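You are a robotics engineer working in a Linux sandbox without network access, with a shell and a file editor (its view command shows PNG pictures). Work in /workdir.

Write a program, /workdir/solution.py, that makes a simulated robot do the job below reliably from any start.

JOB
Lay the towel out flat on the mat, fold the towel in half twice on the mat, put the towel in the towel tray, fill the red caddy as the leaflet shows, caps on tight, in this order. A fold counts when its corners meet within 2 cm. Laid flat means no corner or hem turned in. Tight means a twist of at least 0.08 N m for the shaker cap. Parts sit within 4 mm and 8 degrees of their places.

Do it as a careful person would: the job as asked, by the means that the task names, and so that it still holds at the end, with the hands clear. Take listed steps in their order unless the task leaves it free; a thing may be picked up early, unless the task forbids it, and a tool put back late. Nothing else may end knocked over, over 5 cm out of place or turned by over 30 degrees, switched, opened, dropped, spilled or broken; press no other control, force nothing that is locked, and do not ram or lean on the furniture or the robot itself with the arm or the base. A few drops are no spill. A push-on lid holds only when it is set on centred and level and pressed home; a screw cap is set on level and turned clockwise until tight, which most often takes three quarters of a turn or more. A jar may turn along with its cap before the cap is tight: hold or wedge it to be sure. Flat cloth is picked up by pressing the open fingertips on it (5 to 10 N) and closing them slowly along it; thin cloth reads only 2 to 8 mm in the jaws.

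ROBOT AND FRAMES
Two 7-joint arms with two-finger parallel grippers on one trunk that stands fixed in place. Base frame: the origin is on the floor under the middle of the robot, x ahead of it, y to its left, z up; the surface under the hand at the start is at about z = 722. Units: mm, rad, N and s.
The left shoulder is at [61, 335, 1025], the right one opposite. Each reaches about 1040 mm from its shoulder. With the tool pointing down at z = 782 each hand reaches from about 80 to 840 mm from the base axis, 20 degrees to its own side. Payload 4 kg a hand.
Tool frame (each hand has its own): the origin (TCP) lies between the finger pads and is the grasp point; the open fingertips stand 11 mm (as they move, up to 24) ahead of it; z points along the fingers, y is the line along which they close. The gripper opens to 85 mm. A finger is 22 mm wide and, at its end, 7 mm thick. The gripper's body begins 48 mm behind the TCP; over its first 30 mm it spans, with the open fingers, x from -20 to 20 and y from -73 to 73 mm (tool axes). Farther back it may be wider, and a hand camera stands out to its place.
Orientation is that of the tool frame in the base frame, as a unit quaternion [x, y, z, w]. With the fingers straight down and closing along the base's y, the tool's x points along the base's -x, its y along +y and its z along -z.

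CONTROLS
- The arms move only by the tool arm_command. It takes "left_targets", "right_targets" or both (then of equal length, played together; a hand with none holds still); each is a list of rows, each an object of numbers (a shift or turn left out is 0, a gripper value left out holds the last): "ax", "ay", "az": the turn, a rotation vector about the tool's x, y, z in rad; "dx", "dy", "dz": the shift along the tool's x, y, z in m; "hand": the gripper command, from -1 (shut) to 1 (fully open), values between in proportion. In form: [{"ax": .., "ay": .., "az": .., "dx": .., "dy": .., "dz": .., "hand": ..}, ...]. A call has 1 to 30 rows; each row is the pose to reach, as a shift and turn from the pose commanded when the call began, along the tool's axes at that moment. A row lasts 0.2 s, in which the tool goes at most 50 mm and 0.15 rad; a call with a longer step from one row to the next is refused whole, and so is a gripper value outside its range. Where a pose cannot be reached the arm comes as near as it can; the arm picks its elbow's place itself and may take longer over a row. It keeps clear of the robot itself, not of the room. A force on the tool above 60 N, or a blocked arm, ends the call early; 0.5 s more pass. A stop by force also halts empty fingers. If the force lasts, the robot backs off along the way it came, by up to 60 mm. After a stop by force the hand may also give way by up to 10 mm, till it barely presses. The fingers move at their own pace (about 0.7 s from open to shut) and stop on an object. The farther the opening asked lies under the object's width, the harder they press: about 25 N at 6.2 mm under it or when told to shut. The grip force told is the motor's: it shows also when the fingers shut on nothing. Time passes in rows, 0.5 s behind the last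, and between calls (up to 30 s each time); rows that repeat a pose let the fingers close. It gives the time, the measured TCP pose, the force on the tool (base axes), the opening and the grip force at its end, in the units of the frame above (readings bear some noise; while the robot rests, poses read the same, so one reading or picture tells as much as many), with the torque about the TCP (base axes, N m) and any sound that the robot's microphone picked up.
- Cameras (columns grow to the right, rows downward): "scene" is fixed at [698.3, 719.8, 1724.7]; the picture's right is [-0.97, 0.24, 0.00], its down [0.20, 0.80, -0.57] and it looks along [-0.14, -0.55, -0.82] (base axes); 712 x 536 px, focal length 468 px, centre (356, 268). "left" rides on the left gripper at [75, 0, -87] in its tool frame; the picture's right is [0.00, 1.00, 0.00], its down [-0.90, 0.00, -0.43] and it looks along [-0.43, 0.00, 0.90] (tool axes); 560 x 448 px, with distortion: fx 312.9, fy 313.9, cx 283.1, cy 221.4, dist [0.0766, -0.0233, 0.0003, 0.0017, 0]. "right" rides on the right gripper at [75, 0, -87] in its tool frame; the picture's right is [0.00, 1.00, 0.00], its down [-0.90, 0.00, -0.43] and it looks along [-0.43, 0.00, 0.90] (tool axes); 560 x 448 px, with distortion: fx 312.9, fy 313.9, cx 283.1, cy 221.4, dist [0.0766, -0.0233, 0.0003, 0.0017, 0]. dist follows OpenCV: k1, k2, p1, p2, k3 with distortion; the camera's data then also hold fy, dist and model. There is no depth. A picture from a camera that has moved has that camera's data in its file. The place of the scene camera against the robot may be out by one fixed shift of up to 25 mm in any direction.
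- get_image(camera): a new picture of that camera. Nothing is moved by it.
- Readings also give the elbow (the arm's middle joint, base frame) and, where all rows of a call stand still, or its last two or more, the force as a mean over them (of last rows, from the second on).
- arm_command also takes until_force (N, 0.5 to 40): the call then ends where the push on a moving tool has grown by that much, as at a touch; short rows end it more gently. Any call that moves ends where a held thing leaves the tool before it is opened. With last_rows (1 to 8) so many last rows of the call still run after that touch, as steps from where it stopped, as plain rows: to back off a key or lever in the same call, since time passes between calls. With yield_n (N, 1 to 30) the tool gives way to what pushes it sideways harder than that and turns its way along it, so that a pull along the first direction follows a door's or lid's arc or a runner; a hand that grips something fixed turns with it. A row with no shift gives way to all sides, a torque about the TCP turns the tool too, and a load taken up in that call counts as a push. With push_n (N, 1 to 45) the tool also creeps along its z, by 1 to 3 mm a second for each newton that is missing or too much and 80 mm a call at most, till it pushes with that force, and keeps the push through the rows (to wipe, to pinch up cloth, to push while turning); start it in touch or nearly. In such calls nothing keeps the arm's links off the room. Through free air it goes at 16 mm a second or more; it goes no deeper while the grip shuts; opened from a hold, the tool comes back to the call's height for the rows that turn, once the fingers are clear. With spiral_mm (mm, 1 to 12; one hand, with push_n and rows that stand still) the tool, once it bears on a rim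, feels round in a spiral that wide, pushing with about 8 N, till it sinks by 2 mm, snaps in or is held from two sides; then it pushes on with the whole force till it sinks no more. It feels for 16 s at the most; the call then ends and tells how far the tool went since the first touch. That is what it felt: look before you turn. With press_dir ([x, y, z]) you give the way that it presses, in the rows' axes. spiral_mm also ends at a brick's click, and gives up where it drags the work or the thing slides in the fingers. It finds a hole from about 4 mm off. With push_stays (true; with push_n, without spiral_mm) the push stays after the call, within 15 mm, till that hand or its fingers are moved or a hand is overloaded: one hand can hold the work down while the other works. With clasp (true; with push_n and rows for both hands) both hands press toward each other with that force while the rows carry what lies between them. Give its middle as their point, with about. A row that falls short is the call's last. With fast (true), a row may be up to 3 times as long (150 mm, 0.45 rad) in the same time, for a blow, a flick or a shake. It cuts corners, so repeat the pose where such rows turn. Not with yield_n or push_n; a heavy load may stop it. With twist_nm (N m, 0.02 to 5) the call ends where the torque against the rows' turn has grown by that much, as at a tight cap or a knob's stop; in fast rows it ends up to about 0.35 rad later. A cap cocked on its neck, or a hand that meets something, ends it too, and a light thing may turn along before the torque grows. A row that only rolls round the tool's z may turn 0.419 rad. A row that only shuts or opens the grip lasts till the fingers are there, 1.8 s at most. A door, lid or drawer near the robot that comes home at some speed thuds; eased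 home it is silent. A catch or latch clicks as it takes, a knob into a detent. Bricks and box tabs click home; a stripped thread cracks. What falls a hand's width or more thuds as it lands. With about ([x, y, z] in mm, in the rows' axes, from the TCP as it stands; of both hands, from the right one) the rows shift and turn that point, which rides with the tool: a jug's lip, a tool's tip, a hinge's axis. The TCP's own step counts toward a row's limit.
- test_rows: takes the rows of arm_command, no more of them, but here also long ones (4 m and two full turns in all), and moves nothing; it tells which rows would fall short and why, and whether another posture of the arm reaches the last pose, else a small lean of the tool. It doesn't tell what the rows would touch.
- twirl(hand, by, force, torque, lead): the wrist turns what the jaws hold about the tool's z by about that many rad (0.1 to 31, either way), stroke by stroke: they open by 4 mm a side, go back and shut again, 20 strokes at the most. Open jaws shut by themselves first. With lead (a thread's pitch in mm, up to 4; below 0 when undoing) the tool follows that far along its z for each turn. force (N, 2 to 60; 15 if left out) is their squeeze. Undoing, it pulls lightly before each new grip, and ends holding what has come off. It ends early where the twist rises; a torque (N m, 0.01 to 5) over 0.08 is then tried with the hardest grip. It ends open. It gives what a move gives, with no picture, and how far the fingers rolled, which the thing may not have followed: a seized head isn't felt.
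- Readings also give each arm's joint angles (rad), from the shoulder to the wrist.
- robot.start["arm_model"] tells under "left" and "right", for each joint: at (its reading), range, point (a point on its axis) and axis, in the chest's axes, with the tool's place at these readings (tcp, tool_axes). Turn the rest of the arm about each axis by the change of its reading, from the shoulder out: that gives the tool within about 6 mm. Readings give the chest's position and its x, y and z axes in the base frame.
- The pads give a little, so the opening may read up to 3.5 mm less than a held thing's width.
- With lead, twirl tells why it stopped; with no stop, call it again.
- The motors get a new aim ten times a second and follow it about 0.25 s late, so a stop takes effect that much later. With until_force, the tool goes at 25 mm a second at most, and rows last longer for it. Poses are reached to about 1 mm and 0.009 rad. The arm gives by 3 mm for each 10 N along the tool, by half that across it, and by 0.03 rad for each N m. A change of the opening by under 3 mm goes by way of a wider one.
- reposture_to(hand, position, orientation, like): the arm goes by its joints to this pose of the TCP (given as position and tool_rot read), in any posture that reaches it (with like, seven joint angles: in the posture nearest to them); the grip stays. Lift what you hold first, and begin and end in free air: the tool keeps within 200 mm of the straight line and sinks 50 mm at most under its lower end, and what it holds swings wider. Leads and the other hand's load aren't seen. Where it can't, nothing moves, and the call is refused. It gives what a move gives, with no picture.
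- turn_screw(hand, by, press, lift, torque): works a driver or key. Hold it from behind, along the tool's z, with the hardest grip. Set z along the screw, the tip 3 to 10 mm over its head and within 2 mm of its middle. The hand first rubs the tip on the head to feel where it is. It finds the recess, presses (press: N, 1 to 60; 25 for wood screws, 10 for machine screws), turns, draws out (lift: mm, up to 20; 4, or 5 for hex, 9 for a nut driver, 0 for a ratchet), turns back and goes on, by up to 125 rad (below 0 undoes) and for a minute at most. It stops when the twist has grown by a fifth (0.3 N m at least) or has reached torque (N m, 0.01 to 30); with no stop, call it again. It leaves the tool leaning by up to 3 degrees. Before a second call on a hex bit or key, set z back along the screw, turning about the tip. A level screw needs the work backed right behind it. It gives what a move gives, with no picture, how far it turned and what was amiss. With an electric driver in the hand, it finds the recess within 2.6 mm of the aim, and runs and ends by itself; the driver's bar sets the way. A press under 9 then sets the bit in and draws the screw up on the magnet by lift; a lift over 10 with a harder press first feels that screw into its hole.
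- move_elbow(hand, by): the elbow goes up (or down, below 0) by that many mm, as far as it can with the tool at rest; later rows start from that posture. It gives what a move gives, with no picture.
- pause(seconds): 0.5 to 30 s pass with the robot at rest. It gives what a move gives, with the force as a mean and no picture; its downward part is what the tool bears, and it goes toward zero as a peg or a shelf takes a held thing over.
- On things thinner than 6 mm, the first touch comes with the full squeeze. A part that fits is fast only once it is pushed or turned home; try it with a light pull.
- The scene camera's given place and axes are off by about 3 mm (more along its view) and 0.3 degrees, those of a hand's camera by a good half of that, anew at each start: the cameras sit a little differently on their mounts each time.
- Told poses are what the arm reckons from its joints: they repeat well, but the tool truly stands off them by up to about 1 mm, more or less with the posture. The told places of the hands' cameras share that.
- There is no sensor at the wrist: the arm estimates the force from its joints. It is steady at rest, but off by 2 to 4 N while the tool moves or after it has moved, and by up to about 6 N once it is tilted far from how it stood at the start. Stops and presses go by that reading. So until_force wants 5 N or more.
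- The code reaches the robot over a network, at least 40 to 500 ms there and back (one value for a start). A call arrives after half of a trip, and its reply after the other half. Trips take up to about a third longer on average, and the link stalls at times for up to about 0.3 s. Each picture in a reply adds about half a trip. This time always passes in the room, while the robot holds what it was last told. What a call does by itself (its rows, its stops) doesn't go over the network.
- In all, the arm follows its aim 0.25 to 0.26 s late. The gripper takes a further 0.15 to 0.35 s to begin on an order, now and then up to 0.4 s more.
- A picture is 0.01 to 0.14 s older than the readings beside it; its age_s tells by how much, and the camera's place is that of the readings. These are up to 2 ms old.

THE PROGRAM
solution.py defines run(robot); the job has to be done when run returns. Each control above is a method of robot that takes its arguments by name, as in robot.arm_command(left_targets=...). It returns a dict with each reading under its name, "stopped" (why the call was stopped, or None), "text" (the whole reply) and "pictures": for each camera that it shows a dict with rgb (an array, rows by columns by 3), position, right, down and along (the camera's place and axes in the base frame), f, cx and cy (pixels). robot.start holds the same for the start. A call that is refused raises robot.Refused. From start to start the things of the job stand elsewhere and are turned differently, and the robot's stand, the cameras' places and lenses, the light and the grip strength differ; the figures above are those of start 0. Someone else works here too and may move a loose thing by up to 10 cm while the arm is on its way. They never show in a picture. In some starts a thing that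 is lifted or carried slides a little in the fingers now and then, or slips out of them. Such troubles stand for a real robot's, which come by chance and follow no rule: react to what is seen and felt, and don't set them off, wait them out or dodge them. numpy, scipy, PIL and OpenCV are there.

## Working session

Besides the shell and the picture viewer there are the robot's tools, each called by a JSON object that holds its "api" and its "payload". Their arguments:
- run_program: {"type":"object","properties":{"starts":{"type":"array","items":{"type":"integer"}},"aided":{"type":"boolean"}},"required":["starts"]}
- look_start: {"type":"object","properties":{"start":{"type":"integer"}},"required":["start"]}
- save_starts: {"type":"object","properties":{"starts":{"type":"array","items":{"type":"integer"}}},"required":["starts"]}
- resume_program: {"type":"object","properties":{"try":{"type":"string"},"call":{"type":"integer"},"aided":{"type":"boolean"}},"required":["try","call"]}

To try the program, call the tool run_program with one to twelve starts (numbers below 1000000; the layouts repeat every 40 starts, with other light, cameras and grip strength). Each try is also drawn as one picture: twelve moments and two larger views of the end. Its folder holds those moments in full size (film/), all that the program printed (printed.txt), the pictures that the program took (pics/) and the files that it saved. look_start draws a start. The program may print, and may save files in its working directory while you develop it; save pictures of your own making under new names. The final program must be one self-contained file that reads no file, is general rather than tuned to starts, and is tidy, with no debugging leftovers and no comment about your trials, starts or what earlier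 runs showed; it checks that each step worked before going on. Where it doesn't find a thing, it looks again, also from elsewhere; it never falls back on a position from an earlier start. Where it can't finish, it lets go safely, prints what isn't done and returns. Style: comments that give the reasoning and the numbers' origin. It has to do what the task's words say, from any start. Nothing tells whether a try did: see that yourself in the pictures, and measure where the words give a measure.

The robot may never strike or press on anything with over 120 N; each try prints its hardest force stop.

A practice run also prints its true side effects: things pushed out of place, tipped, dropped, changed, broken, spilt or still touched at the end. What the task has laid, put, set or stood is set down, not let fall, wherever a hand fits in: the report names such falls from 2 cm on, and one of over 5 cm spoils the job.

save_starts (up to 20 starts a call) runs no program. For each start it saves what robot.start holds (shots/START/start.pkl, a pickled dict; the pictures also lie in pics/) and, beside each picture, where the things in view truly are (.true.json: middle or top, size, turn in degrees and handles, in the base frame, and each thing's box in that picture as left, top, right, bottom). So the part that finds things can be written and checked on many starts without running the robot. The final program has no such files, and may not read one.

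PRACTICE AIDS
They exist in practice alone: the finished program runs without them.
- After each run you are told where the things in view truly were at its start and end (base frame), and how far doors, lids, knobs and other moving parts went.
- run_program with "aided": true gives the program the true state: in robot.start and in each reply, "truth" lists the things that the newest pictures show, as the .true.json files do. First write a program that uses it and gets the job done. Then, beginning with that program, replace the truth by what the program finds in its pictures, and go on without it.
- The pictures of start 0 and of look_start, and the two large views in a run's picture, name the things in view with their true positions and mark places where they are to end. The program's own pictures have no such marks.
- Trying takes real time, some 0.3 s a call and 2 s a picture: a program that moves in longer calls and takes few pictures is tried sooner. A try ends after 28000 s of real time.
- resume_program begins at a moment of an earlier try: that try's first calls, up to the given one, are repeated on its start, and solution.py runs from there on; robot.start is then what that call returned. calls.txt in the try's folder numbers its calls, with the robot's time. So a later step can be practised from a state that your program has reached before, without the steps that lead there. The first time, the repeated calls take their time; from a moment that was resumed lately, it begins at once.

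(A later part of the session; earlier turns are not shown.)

```bash
cd /workdir; sed -n 520,600p src/d_towel.py; cat src/z_run.py
```

```text
    def fold_first(self, flat, x):
        """Each hand pinches the middle of a long side, and the fold line rises as a ridge. Lifted, the two
        halves hang side by side, and their corners meet by themselves. The towel's middle ends at this x.
        Returns the outline."""
        ends = {h: np.mean(flat.side(LEFT * SIDE[h]), 0) - AHEAD * 2.3 for h in HANDS}
        out = {h: unit(ends[h] - ends[OTHER[h]]) for h in HANDS}
        self.pinch({h: self.pinching(h, ends[h] - out[h] * 14.0, angle_of(out[h])) for h in HANDS})
        leans = [yaw_and_lean(self.arms.pose(h)[1])[1] for h in HANDS]
        middle = vec(x, self.lane - 5.0)
        hang = (TOWEL[0] - PINCH_OPENING) / 2 + 2.5     # a pinch gathers half its opening of each half
        self.lay_down(middle + AHEAD * (hang - 100.0), AHEAD, hang, lambda z: leans)
        return self.survey(middle, 380.0)

    def fold_second(self, once):
        """The right half is laid over onto the left one, which stays put, so the fold ends facing the
        tray. Returns the outline."""
        band = 44.0     # on a narrower band the lower layer doesn't buckle and is left behind
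        (near, far), (far_goal, near_goal) = once.side(-LEFT), once.side(LEFT)
        leans = (vec(0.3, -0.45), vec(-0.22, 0.0))
        self.scoop_edge(near, far, (0.0, 0.0), leans, band, 7.0, 2.2, 10.0)
        along = unit(far_goal - near_goal)
        way, start = left_of(along), self.between_tips()
        # The grips have gathered a band's width. Let go, the near corner falls back by 10 mm more than
        # the far one, so the held edge is turned by that much.
        station = self.edge_carrier(unit(way + along * 0.06), lambda z: leans)
        end = (near_goal + far_goal) / 2 + along * 5.0 - way * (band - 5.0)
        self.sweep([station(start + (end - start) * share, z, share)
                    for share, z in ((0.12, 40.0), (0.3, 68.0), (0.5, 80.0), (0.75, 62.0), (1.0, 30.0))], 20.0)
        self.release(way, 40.0)
        self.flatten_corner(near_goal + along * 15.0 - way * 15.0, along)
        return self.survey((near_goal + far_goal) / 2 - way * 75.0, 330.0)

    def flatten_corner(self, xy, along):
        """The grip has creased the two corners that it held, and they stand up about 25 mm at xy. They are
        taken as they stand, bent over the other way and laid down again."""
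        arms, way = self.arms, left_of(along)

        def pose(back, z, lean):
            return {"left": self.holding("left", at(xy - way * back, MAT_Z + z), angle_of(along), -way * lean)}
        arms.travel({**pose(0.0, 70.0, 0.15), "right": self.park("right")}, {"left": 44.0})
        arms.move_both(pose(0.0, 13.0, 0.15), step=15.0)
        arms.grip("left", 0.0)
        if self.holds("left"):
            self.sweep([pose(24.0, 36.0, 0.5), pose(85.0, 44.0, 0.8), pose(24.0, 36.0, 0.8), pose(-3.0, 20.0, 0.75)], 15.0)
            # The lower finger slides out from under them.
            pos, rot = arms.pose("left")
            arms.play({"left": [(pos + at(way * out, up), rot) for out, up in ((2, 1), (3, 1), (5, 2), (6, 2), (18, 6), (30, 14))]},
                      {"left": [5.0, 10.0, 15.0, 20.0]})
        self.rise(["left"], 90.0)

    # Into the tray.

    def stow(self, folded, tray):
        """Draws the towel by its fold, where all layers are joined, over the tray's rim like a sledge. It
        stays nearly level all the way, so its layers hardly slide. Returns its outline in the tray."""
        way, band = -left_of(heading(tray[1])), 26.0
        # The tray is 75 mm longer than the folded towel, so its far part does where the near one crowds the trunk.
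        centre = tray[0] + left_of(way) * np.clip(450.0 - tray[0][0], 0.0, 18.0)
        leans = (vec(0.2, -0.6), vec(-0.15, 0.0))
        self.scoop_edge(*folded.side(-LEFT), (np.pi, 0.0), leans, band, 14.0, 8.0, 8.0)
        station = self.edge_carrier(way, lambda z: leans)
        # The rim stands 105 mm before the middle and 24 mm high; the fingertips pass 26 mm above it.
        self.sweep([station(self.between_tips() + way * 25.0, 25.0, 0.3), station(centre - way * 190.0, 35.0),
                    station(centre - way * 135.0, 50.0), station(centre - way * 80.0, 50.0),
                    station(centre + way * 5.0, 42.0), station(centre + way * (80.0 - band), 12.0)], 20.0)
        self.release(way, 30.0)
        return self.survey(centre, 330.0, "right", TRAY_FLOOR + 4.0)


class Job:
    """The steps in their order, each checked before the next."""

    def __init__(self, arms):
        self.arms = arms
        self.mat = self.locate_mat()
        self.towel, self.kit = Towel(arms, self.mat), Kit(arms, self.mat)
        self.tray = None        # its middle and the heading of its long side
        self.near = self.mat + (150.0, 130.0)   # where to look for the towel first
        self.room_made = False
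        self.stowed = False

    def locate_mat(self):
        arms, views = self.arms, []
        for x in (420.0, 720.0, 570.0):
            arms.travel({h: arms.look_pose(h, vec(x, y, MAT_Z), 540.0, 0.0) for h, y in zip(HANDS, (330.0, -170.0))})
            views += [arms.look(h) for h in HANDS]
            mat = find_mat(views) if len(views) > 2 else None
            if mat is not None:
                return mat
        raise Setback("the mat isn't in view")

    def locate_tray(self):
        """The tray stands on the mat's right. It is looked for anew each time, since it may be moved."""
        arms = self.arms
        near = self.tray[0] if self.tray else self.mat + (-90.0, -395.0)
        for shift, distance in (((0.0, 0.0), 520.0), ((60.0, -60.0), 600.0), ((-40.0, 30.0), 600.0)):
            arms.travel({"right": arms.look_pose("right", at(near + shift, TRAY_TOP), distance, 0.0, 135.0),
                         "left": self.towel.park("left")}, {h: FULL_OPEN for h in HANDS})
            tray = find_tray(arms.look("right"), near + shift + (30.0, -20.0))
            if tray:
                self.tray = tray
                return
        raise Setback("the towel tray isn't in view")

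    def in_tray(self, points, more=0.0):
        return np.all(np.abs((points - self.tray[0]) @ turn(UP * self.tray[1])[:2, :2]) < TRAY_SIZE / 2 + more, -1)

    def lift_towel(self, fold_x):
        """Takes the towel up from wherever it lies, once the parts are out of its way. Where it hides or
        touches a part, it is first moved to the near end of the lane."""
        towel, kit = self.towel, self.kit
        for attempts_left in (2, 1, 0):
            outline = towel.find(self.near)
            if not self.room_made:
                self.room_made = kit.clear(outline, fold_x - 85.0) or not attempts_left
                outline = towel.find(outline.middle)
            rim = rim_of(*self.tray, count=30).reshape(-1, 2)
            towel.lift_heap(outline, np.vstack([kit.obstacles(), np.c_[rim, np.full(len(rim), TRAY_TOP)]]),
                            TRAY_FLOOR if self.in_tray(outline.middle) else MAT_Z)
            self.near = towel.place
            if self.room_made:
                return
            towel.let_go()
            self.arms.travel({"right": towel.park("right")})
            kit.scan()

    def fold_and_stow(self, slack):
        """One go from the towel as it lies to the towel in the tray. The limits on the corners' mismatch
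        grow by `slack` mm."""
        towel = self.towel
        fold_x = max(self.tray[0][0], 520.0)    # in front of the tray, but not so near that the hands crowd the trunk
        self.lift_towel(fold_x)
        once = towel.fold_first(towel.lay_flat(), fold_x)
        if once.mismatch(AHEAD, 199.0, 296.0) > FIRST_LIMIT + slack:
            raise Setback("the corners of the first fold don't meet")
        twice = towel.fold_second(once)
        if twice.mismatch(-LEFT, 148.0, 200.0) > SECOND_LIMIT + slack:
            raise Setback("the corners of the second fold don't meet")
        self.locate_tray()
        self.near = self.tray[0]
        stowed = towel.stow(twice, self.tray)
        self.locate_tray()
        if not self.in_tray(stowed.points).all():
            raise Setback("the towel isn't wholly in the tray")
        if stowed.mismatch(-left_of(heading(self.tray[1])), 148.0, 200.0) > TRAY_LIMIT + slack:
            raise Setback("the towel's layers have shifted on the way into the tray")

    def do_towel(self):
        """Cloth doesn't always fall the same way, so a go that ends badly is begun again."""
        for go in range(GOES):
            try:
                self.fold_and_stow(max(0.0, 2.0 * (go - 5)))
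                self.stowed = True
                return
            except Setback as setback:
                print(setback)
            self.free_hands()

    def free_hands(self):
        """Whatever a hand holds is set down, and both hands go up and aside."""
        for step in (self.kit.recover, self.towel.let_go, self.towel.let_go):
            try:
                if step != self.kit.recover or self.kit.held:
                    step()
            except Setback as setback:
                print(setback)

    def work(self):
        self.locate_tray()
        self.arms.travel({"right": self.towel.park("right")})
        self.kit.scan()
        if not self.kit.calibrate():
            self.kit.scan()
            self.kit.calibrate()
        self.do_towel()
        self.arms.travel({"right": self.towel.park("right")})
        self.kit.fill()

    def undone(self):
        return ["the towel isn't folded in its tray"] * (not self.stowed) + self.kit.undone()


FIRST_LIMIT, SECOND_LIMIT, TRAY_LIMIT, GOES = 10.0, 18.0, 18.0, 10


def run(robot):
    try:
        job = Job(Arms(robot))
    except Setback as setback:
        print("Nothing is done:", setback)
        return
    try:
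        job.work()
    except Setback as setback:
        print(setback)
    job.free_hands()
    print("Not done: " + "; ".join(job.undone()) if job.undone() else "The job is done.")
```

```bash
cd /workdir; cat src/a_base.py
```

```text
import collections
import copy
import functools
import itertools

import numpy as np
import cv2
from scipy import ndimage
from scipy.optimize import least_squares
from scipy.spatial.transform import Rotation

HANDS = ("left", "right")
OTHER = {"left": "right", "right": "left"}
SIDE = {"left": 1.0, "right": -1.0}
UP = np.array([0.0, 0.0, 1.0])
AHEAD, LEFT = np.array([1.0, 0.0]), np.array([0.0, 1.0])
DOWN = np.diag([-1.0, 1.0, -1.0])   # fingers down, closing along y, camera toward the robot
MAT_Z = 722.0                       # the working surface, from the robot's description
TABLE_Z = 720.0                     # the mat is 2 mm thick
FULL_OPEN = 85.0
FINGERTIP = 24.0                    # how far the half-shut fingertips stand ahead of the TCP

# Sizes in mm, measured with the hands' cameras.
MAT_SIZE = np.array([540.0, 520.0])
TRAY_SIZE = np.array([280.0, 210.0])   # along the middle of its rim
TRAY_FLOOR, TRAY_TOP = 724.0, 746.0
TOWEL = (395.0, 295.0)
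PINCH_OPENING = 50.0                # a narrower pinch doesn't raise a ridge in flat cloth
CORNER_INSET = 13.0                 # a fingertip this far inside an edge lies wholly on the cloth
HANG_Z = 1430.0                     # hung from here by a corner, the towel leaves room for a hand below


class Setback(Exception):
    """A step didn't go as planned; the text says how. Whoever catches it looks again and starts over."""


def vec(*values):
    return np.array(values, float)


def norm(v):
    return float(np.linalg.norm(v))


def unit(v):
    return np.asarray(v, float) / max(norm(v), 1e-9)


def at(xy, z):
    return vec(xy[0], xy[1], z)


def heading(angle):
    return vec(np.cos(angle), np.sin(angle))


def angle_of(v):
    return float(np.arctan2(v[1], v[0]))


def left_of(v):
    return vec(-v[1], v[0])


def wrap(angle, period=2 * np.pi):
    return (angle + period / 2) % period - period / 2


def turn(rotvec):
    return Rotation.from_rotvec(rotvec).as_matrix()


def rotvec_of(matrix):
    return Rotation.from_matrix(matrix).as_rotvec()


def tool(yaw, lean=(0.0, 0.0)):
    """Orientation with the camera on the side `yaw`, the fingers swung from straight down
    toward the level direction `lean` by that vector's length (rad)."""
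    return turn([lean[1], -lean[0], 0.0]) @ turn([0.0, 0.0, yaw - np.pi]) @ DOWN


def yaw_and_lean(rot):
    """The inverse of tool()."""
    z = rot[:, 2]
    lean = unit(z[:2]) * np.arccos(np.clip(-z[2], -1.0, 1.0))
    upright = turn([lean[1], -lean[0], 0.0]).T @ rot
    return angle_of(upright[:, 0]), lean


def tips_ahead(opening):
    """The fingers swing on 57 mm links, so their tips come forward as they close."""
    return FINGERTIP - 13.0 * (opening / FULL_OPEN) ** 2.6


def hand_clearance(pos, rot, opening, points):
    """The least distance from the points to the hand, taken as boxes round the fingertips, the
    fingers, the body and the camera."""
    local = (points - pos) @ rot
    boxes = (((-11.0, -opening / 2 - 9.0, -12.0), (11.0, opening / 2 + 9.0, tips_ahead(opening))),
             ((-20.0, -opening / 2 - 30.0, -48.0), (20.0, opening / 2 + 30.0, -12.0)),
             ((-36.0, -73.0, -200.0), (36.0, 73.0, -48.0)), ((30.0, -35.0, -125.0), (100.0, 35.0, -65.0)))
    return min(np.linalg.norm(np.maximum(np.maximum(low - local, local - high), 0.0), axis=1).min(initial=1e3)
               for low, high in boxes)


class Kinematics:
    """One arm as shoulder ball, elbow hinge and wrist ball, built from the robot's own model."""

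    def __init__(self, start, hand):
        model = start["arm_model"][hand]
        chest, axes = vec(*start["chest position"]), np.array(start["chest axes"], float).T
        self.q0 = vec(*model["at"])
        self.limits = np.array(model["range"], float)
        self.points = np.array(model["point"], float) @ axes.T + chest
        self.axes = np.array([unit(a) for a in model["axis"]]) @ axes.T
        self.tcp0 = axes @ vec(*model["tcp"]) + chest
        self.rot0 = axes @ np.array(model["tool_axes"], float).T
        self.shoulder = self.points[1]
        self.upper = norm(self.points[3] - self.points[1])
        self.fore = norm(self.points[5] - self.points[3])
        self.hand_length = norm(self.tcp0 - self.points[5])

    def forward(self, q):
        """TCP, orientation, and the joints' points and axes at the angles q."""
        rot, shift, points, axes = np.eye(3), np.zeros(3), [], []
        steps = turn(self.axes * (q - self.q0)[:, None])
        for point, axis, step in zip(self.points, self.axes, steps):
            points.append(rot @ point + shift)
            axes.append(rot @ axis)
            shift = shift + rot @ (point - step @ point)
            rot = rot @ step
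        return rot @ self.tcp0 + shift, rot @ self.rot0, np.array(points), np.array(axes)

    def wrist(self, pos, rot):
        return pos - rot[:, 2] * self.hand_length

    def azimuth(self, pos, rot):
        return angle_of(self.wrist(pos, rot) - self.shoulder)

    def elbow(self, pos, rot):
        """The elbow at its highest place for this pose; None if the wrist is out of range."""
        line = self.wrist(pos, rot) - self.shoulder
        d = norm(line)
        if not 265.0 < d < self.upper + self.fore - 8.0:
            return None
        along = (d * d + self.upper ** 2 - self.fore ** 2) / (2 * d)
        rise = unit(UP - line * line[2] / (d * d))
        return self.shoulder + line * along / d + rise * np.sqrt(self.upper ** 2 - along ** 2)

    def wrist_angles(self, pos, rot):
        """The three wrist angles of the elbow-up posture, up to their signs; None if too far."""
        elbow = self.elbow(pos, rot)
        if elbow is None:
            return None
        fore = unit(self.wrist(pos, rot) - elbow)
        level = unit(np.cross(UP, self.wrist(pos, rot) - self.shoulder))
        hinge = unit(np.cross(fore, rot[:, 2]))
        outer = np.cross(rot[:, 2], hinge)
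        return vec(np.arctan2(np.cross(level, hinge) @ fore, level @ hinge),
                   np.arccos(np.clip(fore @ rot[:, 2], -1.0, 1.0)),
                   np.arctan2(np.cross(outer, rot[:, 0]) @ rot[:, 2], outer @ rot[:, 0]))

    def reaches(self, pos, rot, margin=0.1):
        """Whether the elbow-up posture takes this pose with the wrist inside its ranges."""
        angles = self.wrist_angles(pos, rot)
        return angles is not None and bool(np.all(np.abs(angles) < self.limits[4:, 1] - margin))

    def posture(self, pos, rot):
        """Joint angles for this pose with the elbow up and the arm not twisted."""
        elbow = self.elbow(pos, rot)

        def error(q):
            p, r, points, _ = self.forward(q)
            away = np.zeros(3) if elbow is None else (points[3] - elbow) * 0.1
            return np.r_[p - pos, 300.0 * rotvec_of(r @ rot.T), away]
        low, high = self.limits[:, 0] + 0.01, self.limits[:, 1] - 0.01
        seeds = [vec(self.azimuth(pos, rot), 0.5, 0.0, 1.5, 0.0, 1.0, roll) for roll in (0.0, -2.2, 2.2)]
        fits = [least_squares(error, np.clip(s, low, high), bounds=(low, high), max_nfev=40) for s in seeds]
        return min(fits, key=lambda fit: fit.cost).x


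class Arms:
    """Moves the two hands through poses given in the base frame."""

    def __init__(self, robot):
        self.robot = robot
        self.last = robot.start
        self.heard = ""     # the sounds that the moves have made
        self.kin = {h: Kinematics(robot.start, h) for h in HANDS}
        self.camera_error = {h: np.zeros(6) for h in HANDS}
        self.mount = {}     # each camera's place and axes in its tool frame, focal length, middle row
        for hand in HANDS:
            view, (pos, rot) = View(robot.start["pictures"][hand]), self.pose(hand)
            self.mount[hand] = (rot.T @ (view.origin - pos), view.axes @ rot, *view.matrix[1, 1:])

    def pose(self, hand):
        return (vec(*self.last[hand + "_position"]),
                Rotation.from_quat(self.last[hand + "_tool_rot"]).as_matrix())

    def pos(self, hand):
        return self.pose(hand)[0]

    def width(self, hand):
        return float(self.last[hand + "_grip_width"])

    def force(self, hand):
        return vec(*self.last[hand + "_contact_force"])

    def line(self, hand, pos, rot=None, step=45.0, start=None, rows=1):
        """Poses along a straight line. The last joint has a gap in its range where the camera
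        faces the shoulder, so the yaw goes the way round that does not cross it."""
        p0, r0 = start or self.pose(hand)
        rot = r0 if rot is None else rot
        pos = np.asarray(pos, float)
        (y0, l0), (y1, l1) = yaw_and_lean(r0), yaw_and_lean(rot)

        def poses(spin):
            swing = np.hypot(spin, norm(l1 - l0)) + 0.5 * min(abs(spin), norm(l1 - l0))
            n = int(max(rows, np.ceil(norm(pos - p0) / step), np.ceil(swing / 0.14)))
            return [(p0 + (pos - p0) * t, tool(y0 + spin * t, l0 + (l1 - l0) * t))
                    for t in np.arange(1, n + 1) / n]

        def widest_roll(path):
            angles = [self.kin[hand].wrist_angles(*p) for p in [(p0, r0)] + path]
            return max((abs(a[2]) for a in angles if a is not None), default=0.0)
        spin = wrap(y1 - y0)
        path = poses(spin)
        if abs(spin) > 0.5 and widest_roll(path) > 2.8:
            other = poses(spin - np.sign(spin) * 2 * np.pi)
            return other if widest_roll(other) < widest_roll(path) - 0.05 else path
        return path

    def route(self, hand, stops, step=45.0):
        """Lines through several (position, orientation) stops."""
        path = []
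        for pos, rot in stops:
            path += self.line(hand, pos, rot, step, path[-1] if path else None)
        return path

    def play(self, paths, grips=None, **options):
        """Runs one list of poses per hand, side by side. grips: opening in mm per hand, one value
        or one per row. Rows count from the measured pose, so that the arm's sag doesn't add up.
        Returns False if a call ended early."""
        n = max(len(p) for p in paths.values())
        for first in range(0, n, 30):
            call = {}
            for hand, path in paths.items():
                p0, r0 = self.pose(hand)
                rows = []
                for i in range(first, min(first + 30, n)):
                    pos, rot = path[min(i, len(path) - 1)]
                    values = np.r_[r0.T @ (pos - p0) / 1000.0, rotvec_of(r0.T @ rot)]
                    row = dict(zip(("dx", "dy", "dz", "ax", "ay", "az"), values.tolist()))
                    if grips and hand in grips:
                        widths = np.atleast_1d(grips[hand])
                        width = widths[min(i, len(widths) - 1)]
                        row["hand"] = float(np.clip(2.0 * width / FULL_OPEN - 1.0, -1.0, 1.0))
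                    rows.append(row)
                call[hand + "_targets"] = rows
            try:
                self.last = self.robot.arm_command(**call, **options)
            except self.robot.Refused as refusal:
                raise Setback("a move was refused: %s" % refusal)
            self.heard += "".join(line for line in self.last["text"].split("\n") if line.startswith("heard"))
            if self.last["stopped"] is not None or "out of reach" in self.last["text"]:
                return False
        return True

    def move(self, hand, pos, rot=None, grip=None, step=45.0, **options):
        return self.play({hand: self.line(hand, pos, rot, step)},
                         None if grip is None else {hand: grip}, **options)

    def move_both(self, goals, grips=None, step=45.0, **options):
        """Straight lines that begin and end together. goals: (position, orientation) per hand."""
        n = max(len(self.line(h, *g, step)) for h, g in goals.items())
        return self.play({h: self.line(h, *g, step, rows=n) for h, g in goals.items()}, grips, **options)

    def grip(self, hands, width, **options):
        hands = [hands] if isinstance(hands, str) else hands
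        return self.play({h: [self.pose(h)] for h in hands}, {h: width for h in hands}, **options)

    def pause(self, seconds=0.5):
        self.last = self.robot.pause(seconds=seconds)

    def picture(self, camera):
        return self.robot.get_image(camera=camera)["pictures"][camera]

    def look(self, hand):
        return View(self.picture(hand)).corrected(self.camera_error[hand])

    def settle_posture(self, hand):
        """Wide turns swing the elbow aside or flip the wrist, and later moves then run into a joint's
        end. The elbow is raised with the tool at rest. Unwinding the wrist swings the tool, so that
        is only done with an open hand high above the table."""
        pos, rot = self.pose(hand)
        elbow = self.kin[hand].elbow(pos, rot)
        if elbow is None:
            return
        if norm(elbow - vec(*self.last[hand + "_elbow"])) > 130.0:
            try:
                self.last = self.robot.move_elbow(hand=hand, by=elbow[2] - self.last[hand + "_elbow"][2])
            except self.robot.Refused:
                pass
        joints = self.last[hand + "_joint angles"]
        wound = abs(joints[2]) > 1.3 or (abs(joints[4]) > 2.2 and rot[2, 2] < -0.75)
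        if wound and pos[2] > 900.0 and self.width(hand) > FULL_OPEN - 3.0:
            self.reposture(hand, pos, rot)

    def reposture(self, hand, pos, rot):
        kin = self.kin[hand]
        like = kin.posture(pos, rot)
        try:
            self.last = self.robot.reposture_to(hand=hand, position=pos.tolist(), like=like.tolist(),
                                                orientation=Rotation.from_matrix(rot).as_quat().tolist())
        except self.robot.Refused:
            return False
        return True

    def travel(self, goals, grips=None):
        """Takes hands through free air. A hand that the straight line leaves short goes by its joints."""
        if not self.move_both(goals, grips):
            for hand, (pos, rot) in goals.items():
                if not self.move(hand, pos, rot) and not self.reposture(hand, pos, rot):
                    raise Setback("the %s hand can't get to %s" % (hand, np.round(pos)))
        for hand in goals:
            self.settle_posture(hand)

    def look_pose(self, hand, point, distance, yaw=None, row=150.0):
        """The pose, as upright as the arm's reach allows, in which the hand's camera has `point`
        that far away in the middle of this picture row (the fingers hide the rows below 255)."""
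        kin, (place, axes, focal, middle) = self.kin[hand], self.mount[hand]
        outward = unit((point - kin.shoulder)[:2])
        yaw = angle_of(outward) if yaw is None else yaw
        ray = unit(axes[2] + axes[1] * (row - middle) / focal)
        upright = heading(yaw) * np.arctan2(-ray[0], ray[2])
        for lean in sorted(np.arange(-0.6, 1.2, 0.05), key=abs):
            rot = tool(yaw, upright + outward * lean)
            pos = point - rot @ (place + ray * distance)
            if kin.reaches(pos, rot):
                return pos, rot
        raise Setback("the %s camera can't be aimed at %s" % (hand, np.round(point)))
```

```bash
cd /workdir; cat dev/e45.py; cat dev/tdbg.py; cat dev/wdbg.py; cat dev/w1.py; cat dev/mk.sh dev/mw.sh dev/ksum.sh; cat dev/lib.py; cat dev/dbg.py
```

```text
def body(robot):
    A,T=resumed(robot); A.picture('left')
    if T.holds('left'):
        T.let_go(); A.picture('left'); o=T.find(T.place); return
    ORDER[:]=json.load(open('/workdir/runs/073_start11/outl.json'))[-1]['order']; FLAT[0]=own()
    o=T.fold_second(Outline(A.look('left'))); o.mismatch(-LEFT,148.0,200.0)
    o=T.stow(o,(T.mat+(-90,-395),0.0)); o.mismatch(-LEFT,148.0,200.0)
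import traceback,json
trace(Towel,'lift_heap','find_diagonal','change_to_edge','draw_flat','take_edge','scoop','flatten_corner','shed','put_down','lay_down')
trace(Kit,'set_aside','calibrate')
def own(): return np.array(TRUTH['towel']['own_corners'])
def state():
    C=own(); d=sorted(norm(C[i]-C[j]) for i in range(4) for j in range(i)); e=sorted(norm((C[i]-C[j])[:2]) for i in range(4) for j in range(i))
    return 'd3',R0(d),'d2',R0([e[1],e[-1]]),TRUTH['towel']['lies_open'],round(TRUTH['towel']['top_z']-722)
ORDER=[0,1,2,3]
def stack():
    C=own(); d=max(norm(a-b) for a in C for b in C)
    if d>200:
        right=sorted(np.argsort(C[:,1])[:2],key=lambda i:-C[i,2]); left=[min((j for j in range(4) if j not in right),key=lambda j:abs(norm(FLAT[0][j]-FLAT[0][i])-295)) for i in right]
        far=[FLAT[0][i][0]>FLAT[0][:,0].mean() for i in right]
        if far[0]: right=right[::-1]; left=left[::-1]
        ORDER[:]=[right[0],right[1],left[1],left[0]]
        return ['pairs',R0((C[left[1]]-C[left[0]])[:2]),R0((C[right[1]]-C[right[0]])[:2])]
    C=C[ORDER]; return [round(d),str(R0(C[:,:2]-C[:,:2].mean(0))).replace(', ',','),'dz',R0(np.ptp(C[:,2])),'top',round(TRUTH['towel']['top_z']-722)]
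FLAT=[None]
_sv=Towel.survey
def _survey(self,centre,distance,*a,**k):
    o=_sv(self,centre,distance,*a,**k)
    if distance==480.0: FLAT[0]=own()
    if distance==480.0: log('R flat',R0(np.ravel(o.size())),R0([o.flaw(AHEAD),o.flaw(-AHEAD)]),round(o.area/120000,3),*state()[4:],'err',R0([np.linalg.norm(o.quad-c[:2],axis=1).min() for c in own()]))
    else: log('R seen',int(distance),R0(np.ravel(o.size())),*(stack() if distance<400 and FLAT[0] is not None else state()))
    DUMP.append(dict(n=_N[0],distance=distance,points=o.points.tolist(),own=own().tolist(),order=[int(i) for i in ORDER],top=TRUTH['towel']['top_z'])); json.dump(DUMP,open('outl.json','w'))
    return o
DUMP=[]
Towel.survey=_survey
_mm=Outline.mismatch
def _mis(self,way,depth,width):
    r=_mm(self,way,depth,width); log('R mis',round(r),R0([depth,width])); return r
Outline.mismatch=_mis
_pl=Towel.scoop
def _plw(self,hand,*a,**k):
    _pl(self,hand,*a,**k); log('R w',hand,self.arms.width(hand))
Towel.scoop=_plw
def setup(robot):
    A=Arms(robot); views=[]
    for x in (420,720):
        A.travel({'left':A.look_pose('left',vec(x,330,MAT_Z),540,0.0),'right':A.look_pose('right',vec(x,-170,MAT_Z),540,0.0)})
        views+=[A.look(h) for h in HANDS]
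    mat=find_mat(views); T=Towel(A,mat); K=Kit(A,mat)
    K.caddy=find_caddy(views)
    near=mat+vec(-90,-395); A.travel({'right':A.look_pose('right',at(near,TRAY_TOP),520,0.0,135.0)}); tray=find_tray(A.look('right'),near+(30,-20))
    log('R tray',tray and (R0(tray[0]-near),round(tray[1],2)))
    A.travel({'right':T.park('right')})
    if K.caddy is None: K.scan()
    if K.caddy is not None: K.calibrate()
    return A,T,K,Outline(views[2],z=735.0).middle,(near,0.0)
def run(robot):
    try: body(robot)
    except Exception: log('R EXC',traceback.format_exc()[-300:].replace('\n','|'))
def resumed(robot):
    s=dict(robot.start); s.update(robot.pause(seconds=0.5)); s['pictures']={}
    for h in HANDS+('scene',):
        r=robot.get_image(camera=h); s['pictures'][h]=r['pictures'][h]
        for t in r.get('truth') or []: TRUTH[t['name']]=t
    robot.start=s; A=Arms(robot); return A,Towel(A,vec(*TRUTH['mat']['top'][:2]))
def variant():
    k=int(open('/workdir/dev/counter.txt').read()); open('/workdir/dev/counter.txt','w').write(str(k+1)); return k
import json,traceback,re
_TOWEL[0]=True
def print(*a): log('R !',*a)
trace(Kit,'sight','calibrate','look_at_caddy','lower','set_aside','scan','recover','screw','clear')
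trace(Towel,'lift_heap','find_diagonal','change_to_edge','draw_flat','take_edge','scoop','flatten_corner','shed','put_down','lay_down','stow')
def true_local(name):
    c=TRUTH['spill kit caddy']; t=TRUTH.get(name)
    if t is None: return None
    u=heading(np.radians(c['yaw'])); d=vec(*t['centre'][:2])-c['centre'][:2]; P={p.name:p for p in PARTS}[name]
    pl=PLACES[BOTTLE_OF.get(P,P)]
    return R0([d@u-pl[0],d@left_of(u)-pl[1],t['foot_top_z'][0]-c['centre'][2]+16-(70 if P in BOTTLE_OF else 5),t['tilt']])
_scan=Kit.scan
def _scanw(self):
    _scan(self)
    bad={p.name[:5]:(round(norm(c[:2]-TRUTH[p.name]['centre'][:2])) if p.name in TRUTH else -1,round(r[2,2]),TRUTH.get(p.name,{}).get('tilt')) for p,(c,r) in self.loose.items()}
    bad={k:v for k,v in bad.items() if not 0<=v[0]<8 or v[1]!=1 or v[2]>9}
    if bad or len(self.loose)!=8-len(self.filled): log('K scan',len(self.loose),'of',8-len(self.filled),bad or '')
if AIDED: Kit.scan=_scanw
_W=[]
def _wrap_way(n):
    f=getattr(Kit,n)
    def g(self,part,rot,attempt):
        r=f(self,part,rot,attempt); log('K way',part.name[:4],r,round(self.above(self.seat(part)[0]))); return r
    setattr(Kit,n,g)
for _n in ('insert','set_on'): _wrap_way(_n)
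_lk=Part.likeness; _L=[0]
def _lkw(self,*a):
    r=_lk(self,*a); _L[0]=round(100*float(r.max())); return r
Part.likeness=_lkw
_seated=Kit.seated
def _seatedw(self,part):
    r=_seated(self,part); log('K in',part.name[:4],AIDED and true_local(part.name),_L[0],'' if r else 'NO'); return r
Kit.seated=_seatedw
_ft=Kit.feel_top
def _ftw(self,cap,*a):
    r=_ft(self,cap,*a); rel=''
    if AIDED: self.arms.picture('left'); rel=(TRUTH[cap.name]['yaw']-TRUTH[BOTTLE_OF[cap].name]['yaw'])%360
    log('K top',cap.name[:4],round(r,1),rel,self.arms.heard[:30]); return r
Kit.feel_top=_ftw
def own(): return np.array(TRUTH['towel']['own_corners'])
ORDER=[0,1,2,3]; FLAT=[None]; DUMP=[]
def stack():
    C=own(); d=max(norm(a-b) for a in C for b in C)
    if d>200:
        right=sorted(np.argsort(C[:,1])[:2],key=lambda i:-C[i,2]); left=[min((j for j in range(4) if j not in right),key=lambda j:abs(norm(FLAT[0][j]-FLAT[0][i])-295)) for i in right]
        far=[FLAT[0][i][0]>FLAT[0][:,0].mean() for i in right]
        if far[0]: right=right[::-1]; left=left[::-1]
        ORDER[:]=[right[0],right[1],left[1],left[0]]
        return ['pairs',R0((C[left[1]]-C[left[0]])[:2]),R0((C[right[1]]-C[right[0]])[:2])]
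    C=C[ORDER]; return ['S%d'%round(d),R0(C[1:,:2]-C[0,:2]),'dz',R0(np.ptp(C[:,2]))]
_sv=Towel.survey
def _survey(self,centre,distance,*a,**k):
    o=_sv(self,centre,distance,*a,**k)
    if distance==480.0:
        log('F flat',R0(np.ravel(o.size())),R0([o.flaw(AHEAD),o.flaw(-AHEAD)]),round(o.area/120000,3),*([TRUTH['towel']['lies_open'],round(TRUTH['towel']['top_z']-722),'err',R0([np.linalg.norm(o.quad-c[:2],axis=1).min() for c in own()])] if AIDED else []))
        if AIDED: FLAT[0]=own()
    elif distance<400 and AIDED and FLAT[0] is not None: _S[:]=stack()
    if AIDED: DUMP.append(dict(n=_N[0],distance=distance,points=o.points.tolist(),own=own().tolist(),order=[int(i) for i in ORDER],top=TRUTH['towel']['top_z'])); json.dump(DUMP,open('outl.json','w'))
    return o
_S=[]
Towel.survey=_survey
_mm=Outline.mismatch
def _mis(self,way,depth,width):
    r=_mm(self,way,depth,width); log('R m%d'%round(r),*_S); return r
Outline.mismatch=_mis
_lf=Towel.lay_flat
def _lfw(self):
    o=_lf(self); log('R FLAT @%d'%(_time.time()-_T0)); return o
Towel.lay_flat=_lfw
_run=run
def run(robot):
    for t in robot.start.get('truth') or []: TRUTH[t['name']]=t
    try: _run(robot)
    except Exception: log('R EXC',traceback.format_exc()[-400:].replace('\n','|'))
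def _do_towel(self):
    while _time.time()-_T0<BUDGET:
        try: self.fold_and_stow(0.0); self.stowed=True; log('R STOWED @%d'%(_time.time()-_T0))
        except Setback as s: print(s); self.free_hands()
Job.do_towel=_do_towel
FIRST_LIMIT, SECOND_LIMIT, TRAY_LIMIT = 14.0, 30.0, 40.0
cd /workdir; cat src/[a-y]_*.py dev/dbg.py "$@" > solution.py; python3 -m py_compile solution.py && echo built
cd /workdir; a=$1; shift; { cat src/*.py dev/dbg.py; echo "AIDED=$a"; cat dev/wdbg.py "$@"; } > solution.py; python3 -m py_compile solution.py && echo built
cd /workdir; bash dev/sum.sh "${2:-^R}" $1 ${3:-130} | sed 's/^R //; s/^in //; s/the //g' | awk '/^==/{printf "\n%s\n",$0;next}{printf "%s| ",$0}'
import sys,glob,json,os,re;sys.path.insert(0,'/workdir/dev')
exec(''.join(open(f).read() for f in sorted(glob.glob('/workdir/src/[a-y]_*.py'))))
from truth import truth,start,ITEMS
from mont import mont
def pics(run): return [f for f in sorted(glob.glob(f'/workdir/runs/{run}/pics/*.png')) if not os.path.basename(f).startswith('000')]
def load(f):
    p=json.load(open(f[:-4]+'.json')); p['rgb']=cv2.imread(f)[...,::-1]; return View(p)
def bgr(v): return np.ascontiguousarray(v.rgb[...,::-1].astype(np.uint8))
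def dot(im,p,c=(0,0,255),r=4): cv2.circle(im,(int(round(p[0])),int(round(p[1]))),r,c,1)
def R0(v): return np.round(np.asarray(v,float)).astype(int).tolist()
def R1(v): return np.round(np.asarray(v,float),1).tolist()
def logpics(run):
    """[(file, truth corners or None, previous log line)]"""
    L=open(f'/workdir/runs/{run}/log.txt').read().split('\n'); fs=pics(run); out=[]
    for i,l in enumerate(L):
        if l.startswith('  pic'):
            m=re.search(r'T (\[\[.*\]\])',l); out.append([None,np.array(eval(m.group(1)),float) if m else None,L[i-1]])
    for o,f in zip(out,fs[-len(out):]): o[0]=f
    return out
def dataset(n='019'):
    out={}
    for d in sorted(glob.glob(f'/workdir/runs/{n}_*')):
        run=d.split('/')[-1]; M=json.load(open(d+'/meta.json')); fs=pics(run)[-len(M['meta']):]
        out[int(run.split('start')[1])]=([dict(m,file=f) for m,f in zip(M['meta'],fs)],M['truth'])
    return out
def before(run,key,n=1):
    """files of the n pictures taken last before each log line matching key"""
    L=open(f'/workdir/runs/{run}/log.txt').read().split('\n'); fs=pics(run); tot=sum(l.startswith('  pic') for l in L); fs=fs[-tot:]; k=-1; out=[]
    for l in L:
        if l.startswith('  pic'): k+=1
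        if re.search(key,l): out+=fs[max(k-n+1,0):k+1]
    return out
def runs(n): return [d.split('/')[-1] for d in sorted(glob.glob(f'/workdir/runs/{n}_*'))]
PAL=np.array([(0,0,0),(255,255,255),(0,0,255),(0,128,255),(0,255,255),(0,200,0),(180,180,0),(255,60,0),(200,0,150)],np.uint8)


import time as _time
_play=Arms.play
_T0=_time.time()
_LOG=open('log.txt','w')
TRUTH={}
def log(*a):
    _LOG.write(' '.join(str(x) for x in a)+'\n'); _LOG.flush()
def R0(v): return np.round(np.asarray(v,float)).astype(int).tolist()
def R1(v): return np.round(np.asarray(v,float),1).tolist()
_N=[0]
def _dplay(self,paths,grips=None,**o):
    ok=_play(self,paths,grips,**o)
    s=' '.join('%s %s>%s w%.1f F%s'%(h[0],R0(p[-1][0]),R0(self.last[h+'_position']),self.width(h),R0(self.last[h+'_contact_force'])) for h,p in paths.items())
    ex=[l for l in self.last['text'].split('\n') if ':' not in l[:30] or 'sound' in l or 'heard' in l or 'stopped' in l]
    ex=[l.replace('approached as far as the arm can','')[:200] for l in ex if 'joints allow' not in l]
    log('  [%.0f|%.0f] n%d'%(self.last['time'],_time.time()-_T0,max(len(p) for p in paths.values())),s.replace(', ',','),o or '',ex or '')
    return ok
Arms.play=_dplay
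def _dpic(self,camera):
    r=self.robot.get_image(camera=camera)
    for t in r.get('truth') or []: TRUTH[t['name']]=t
    t=truth_of(r,'towel'); _N[0]+=1
    log('  pic',_N[0],camera,*(['T',str(R0(t['own_corners'])).replace(', ',','),t['lies_open'],t['top_z']] if t and _TOWEL[0] else []))
    return r['pictures'][camera]
_TOWEL=[True]
Arms.picture=_dpic
_rep=Arms.reposture
def _drep(self,hand,pos,rot):
    q=self.last[hand+'_joint angles']; ok=_rep(self,hand,pos,rot); log('  reposture',hand,R0(pos),q,'>',self.last[hand+'_joint angles'],ok); return ok
Arms.reposture=_drep
def truth_of(rep,name):
    for t in rep.get('truth') or []:
        if t['name']==name: return t
def _short(r):
    if isinstance(r,np.ndarray): return R1(r) if r.size<13 else 'array%s'%(r.shape,)
    if isinstance(r,float): return round(r,2)
    if isinstance(r,(list,tuple)): return [_short(x) for x in r][:8]
    if isinstance(r,dict): return {k:_short(v) for k,v in r.items()}
    if isinstance(r,(bool,int,str,np.bool_,type(None))): return r
    return getattr(r,'name',type(r).__name__)
def trace(cls,*names):
    for n in names:
        def mk(f,n):
            def g(self,*a,**k):
                log('>',n,*[_short(x) for x in a if not callable(x)])
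                r=f(self,*a,**k); log('<',n,_short(r)); return r
            return g
        setattr(cls,n,mk(getattr(cls,n),n))
```

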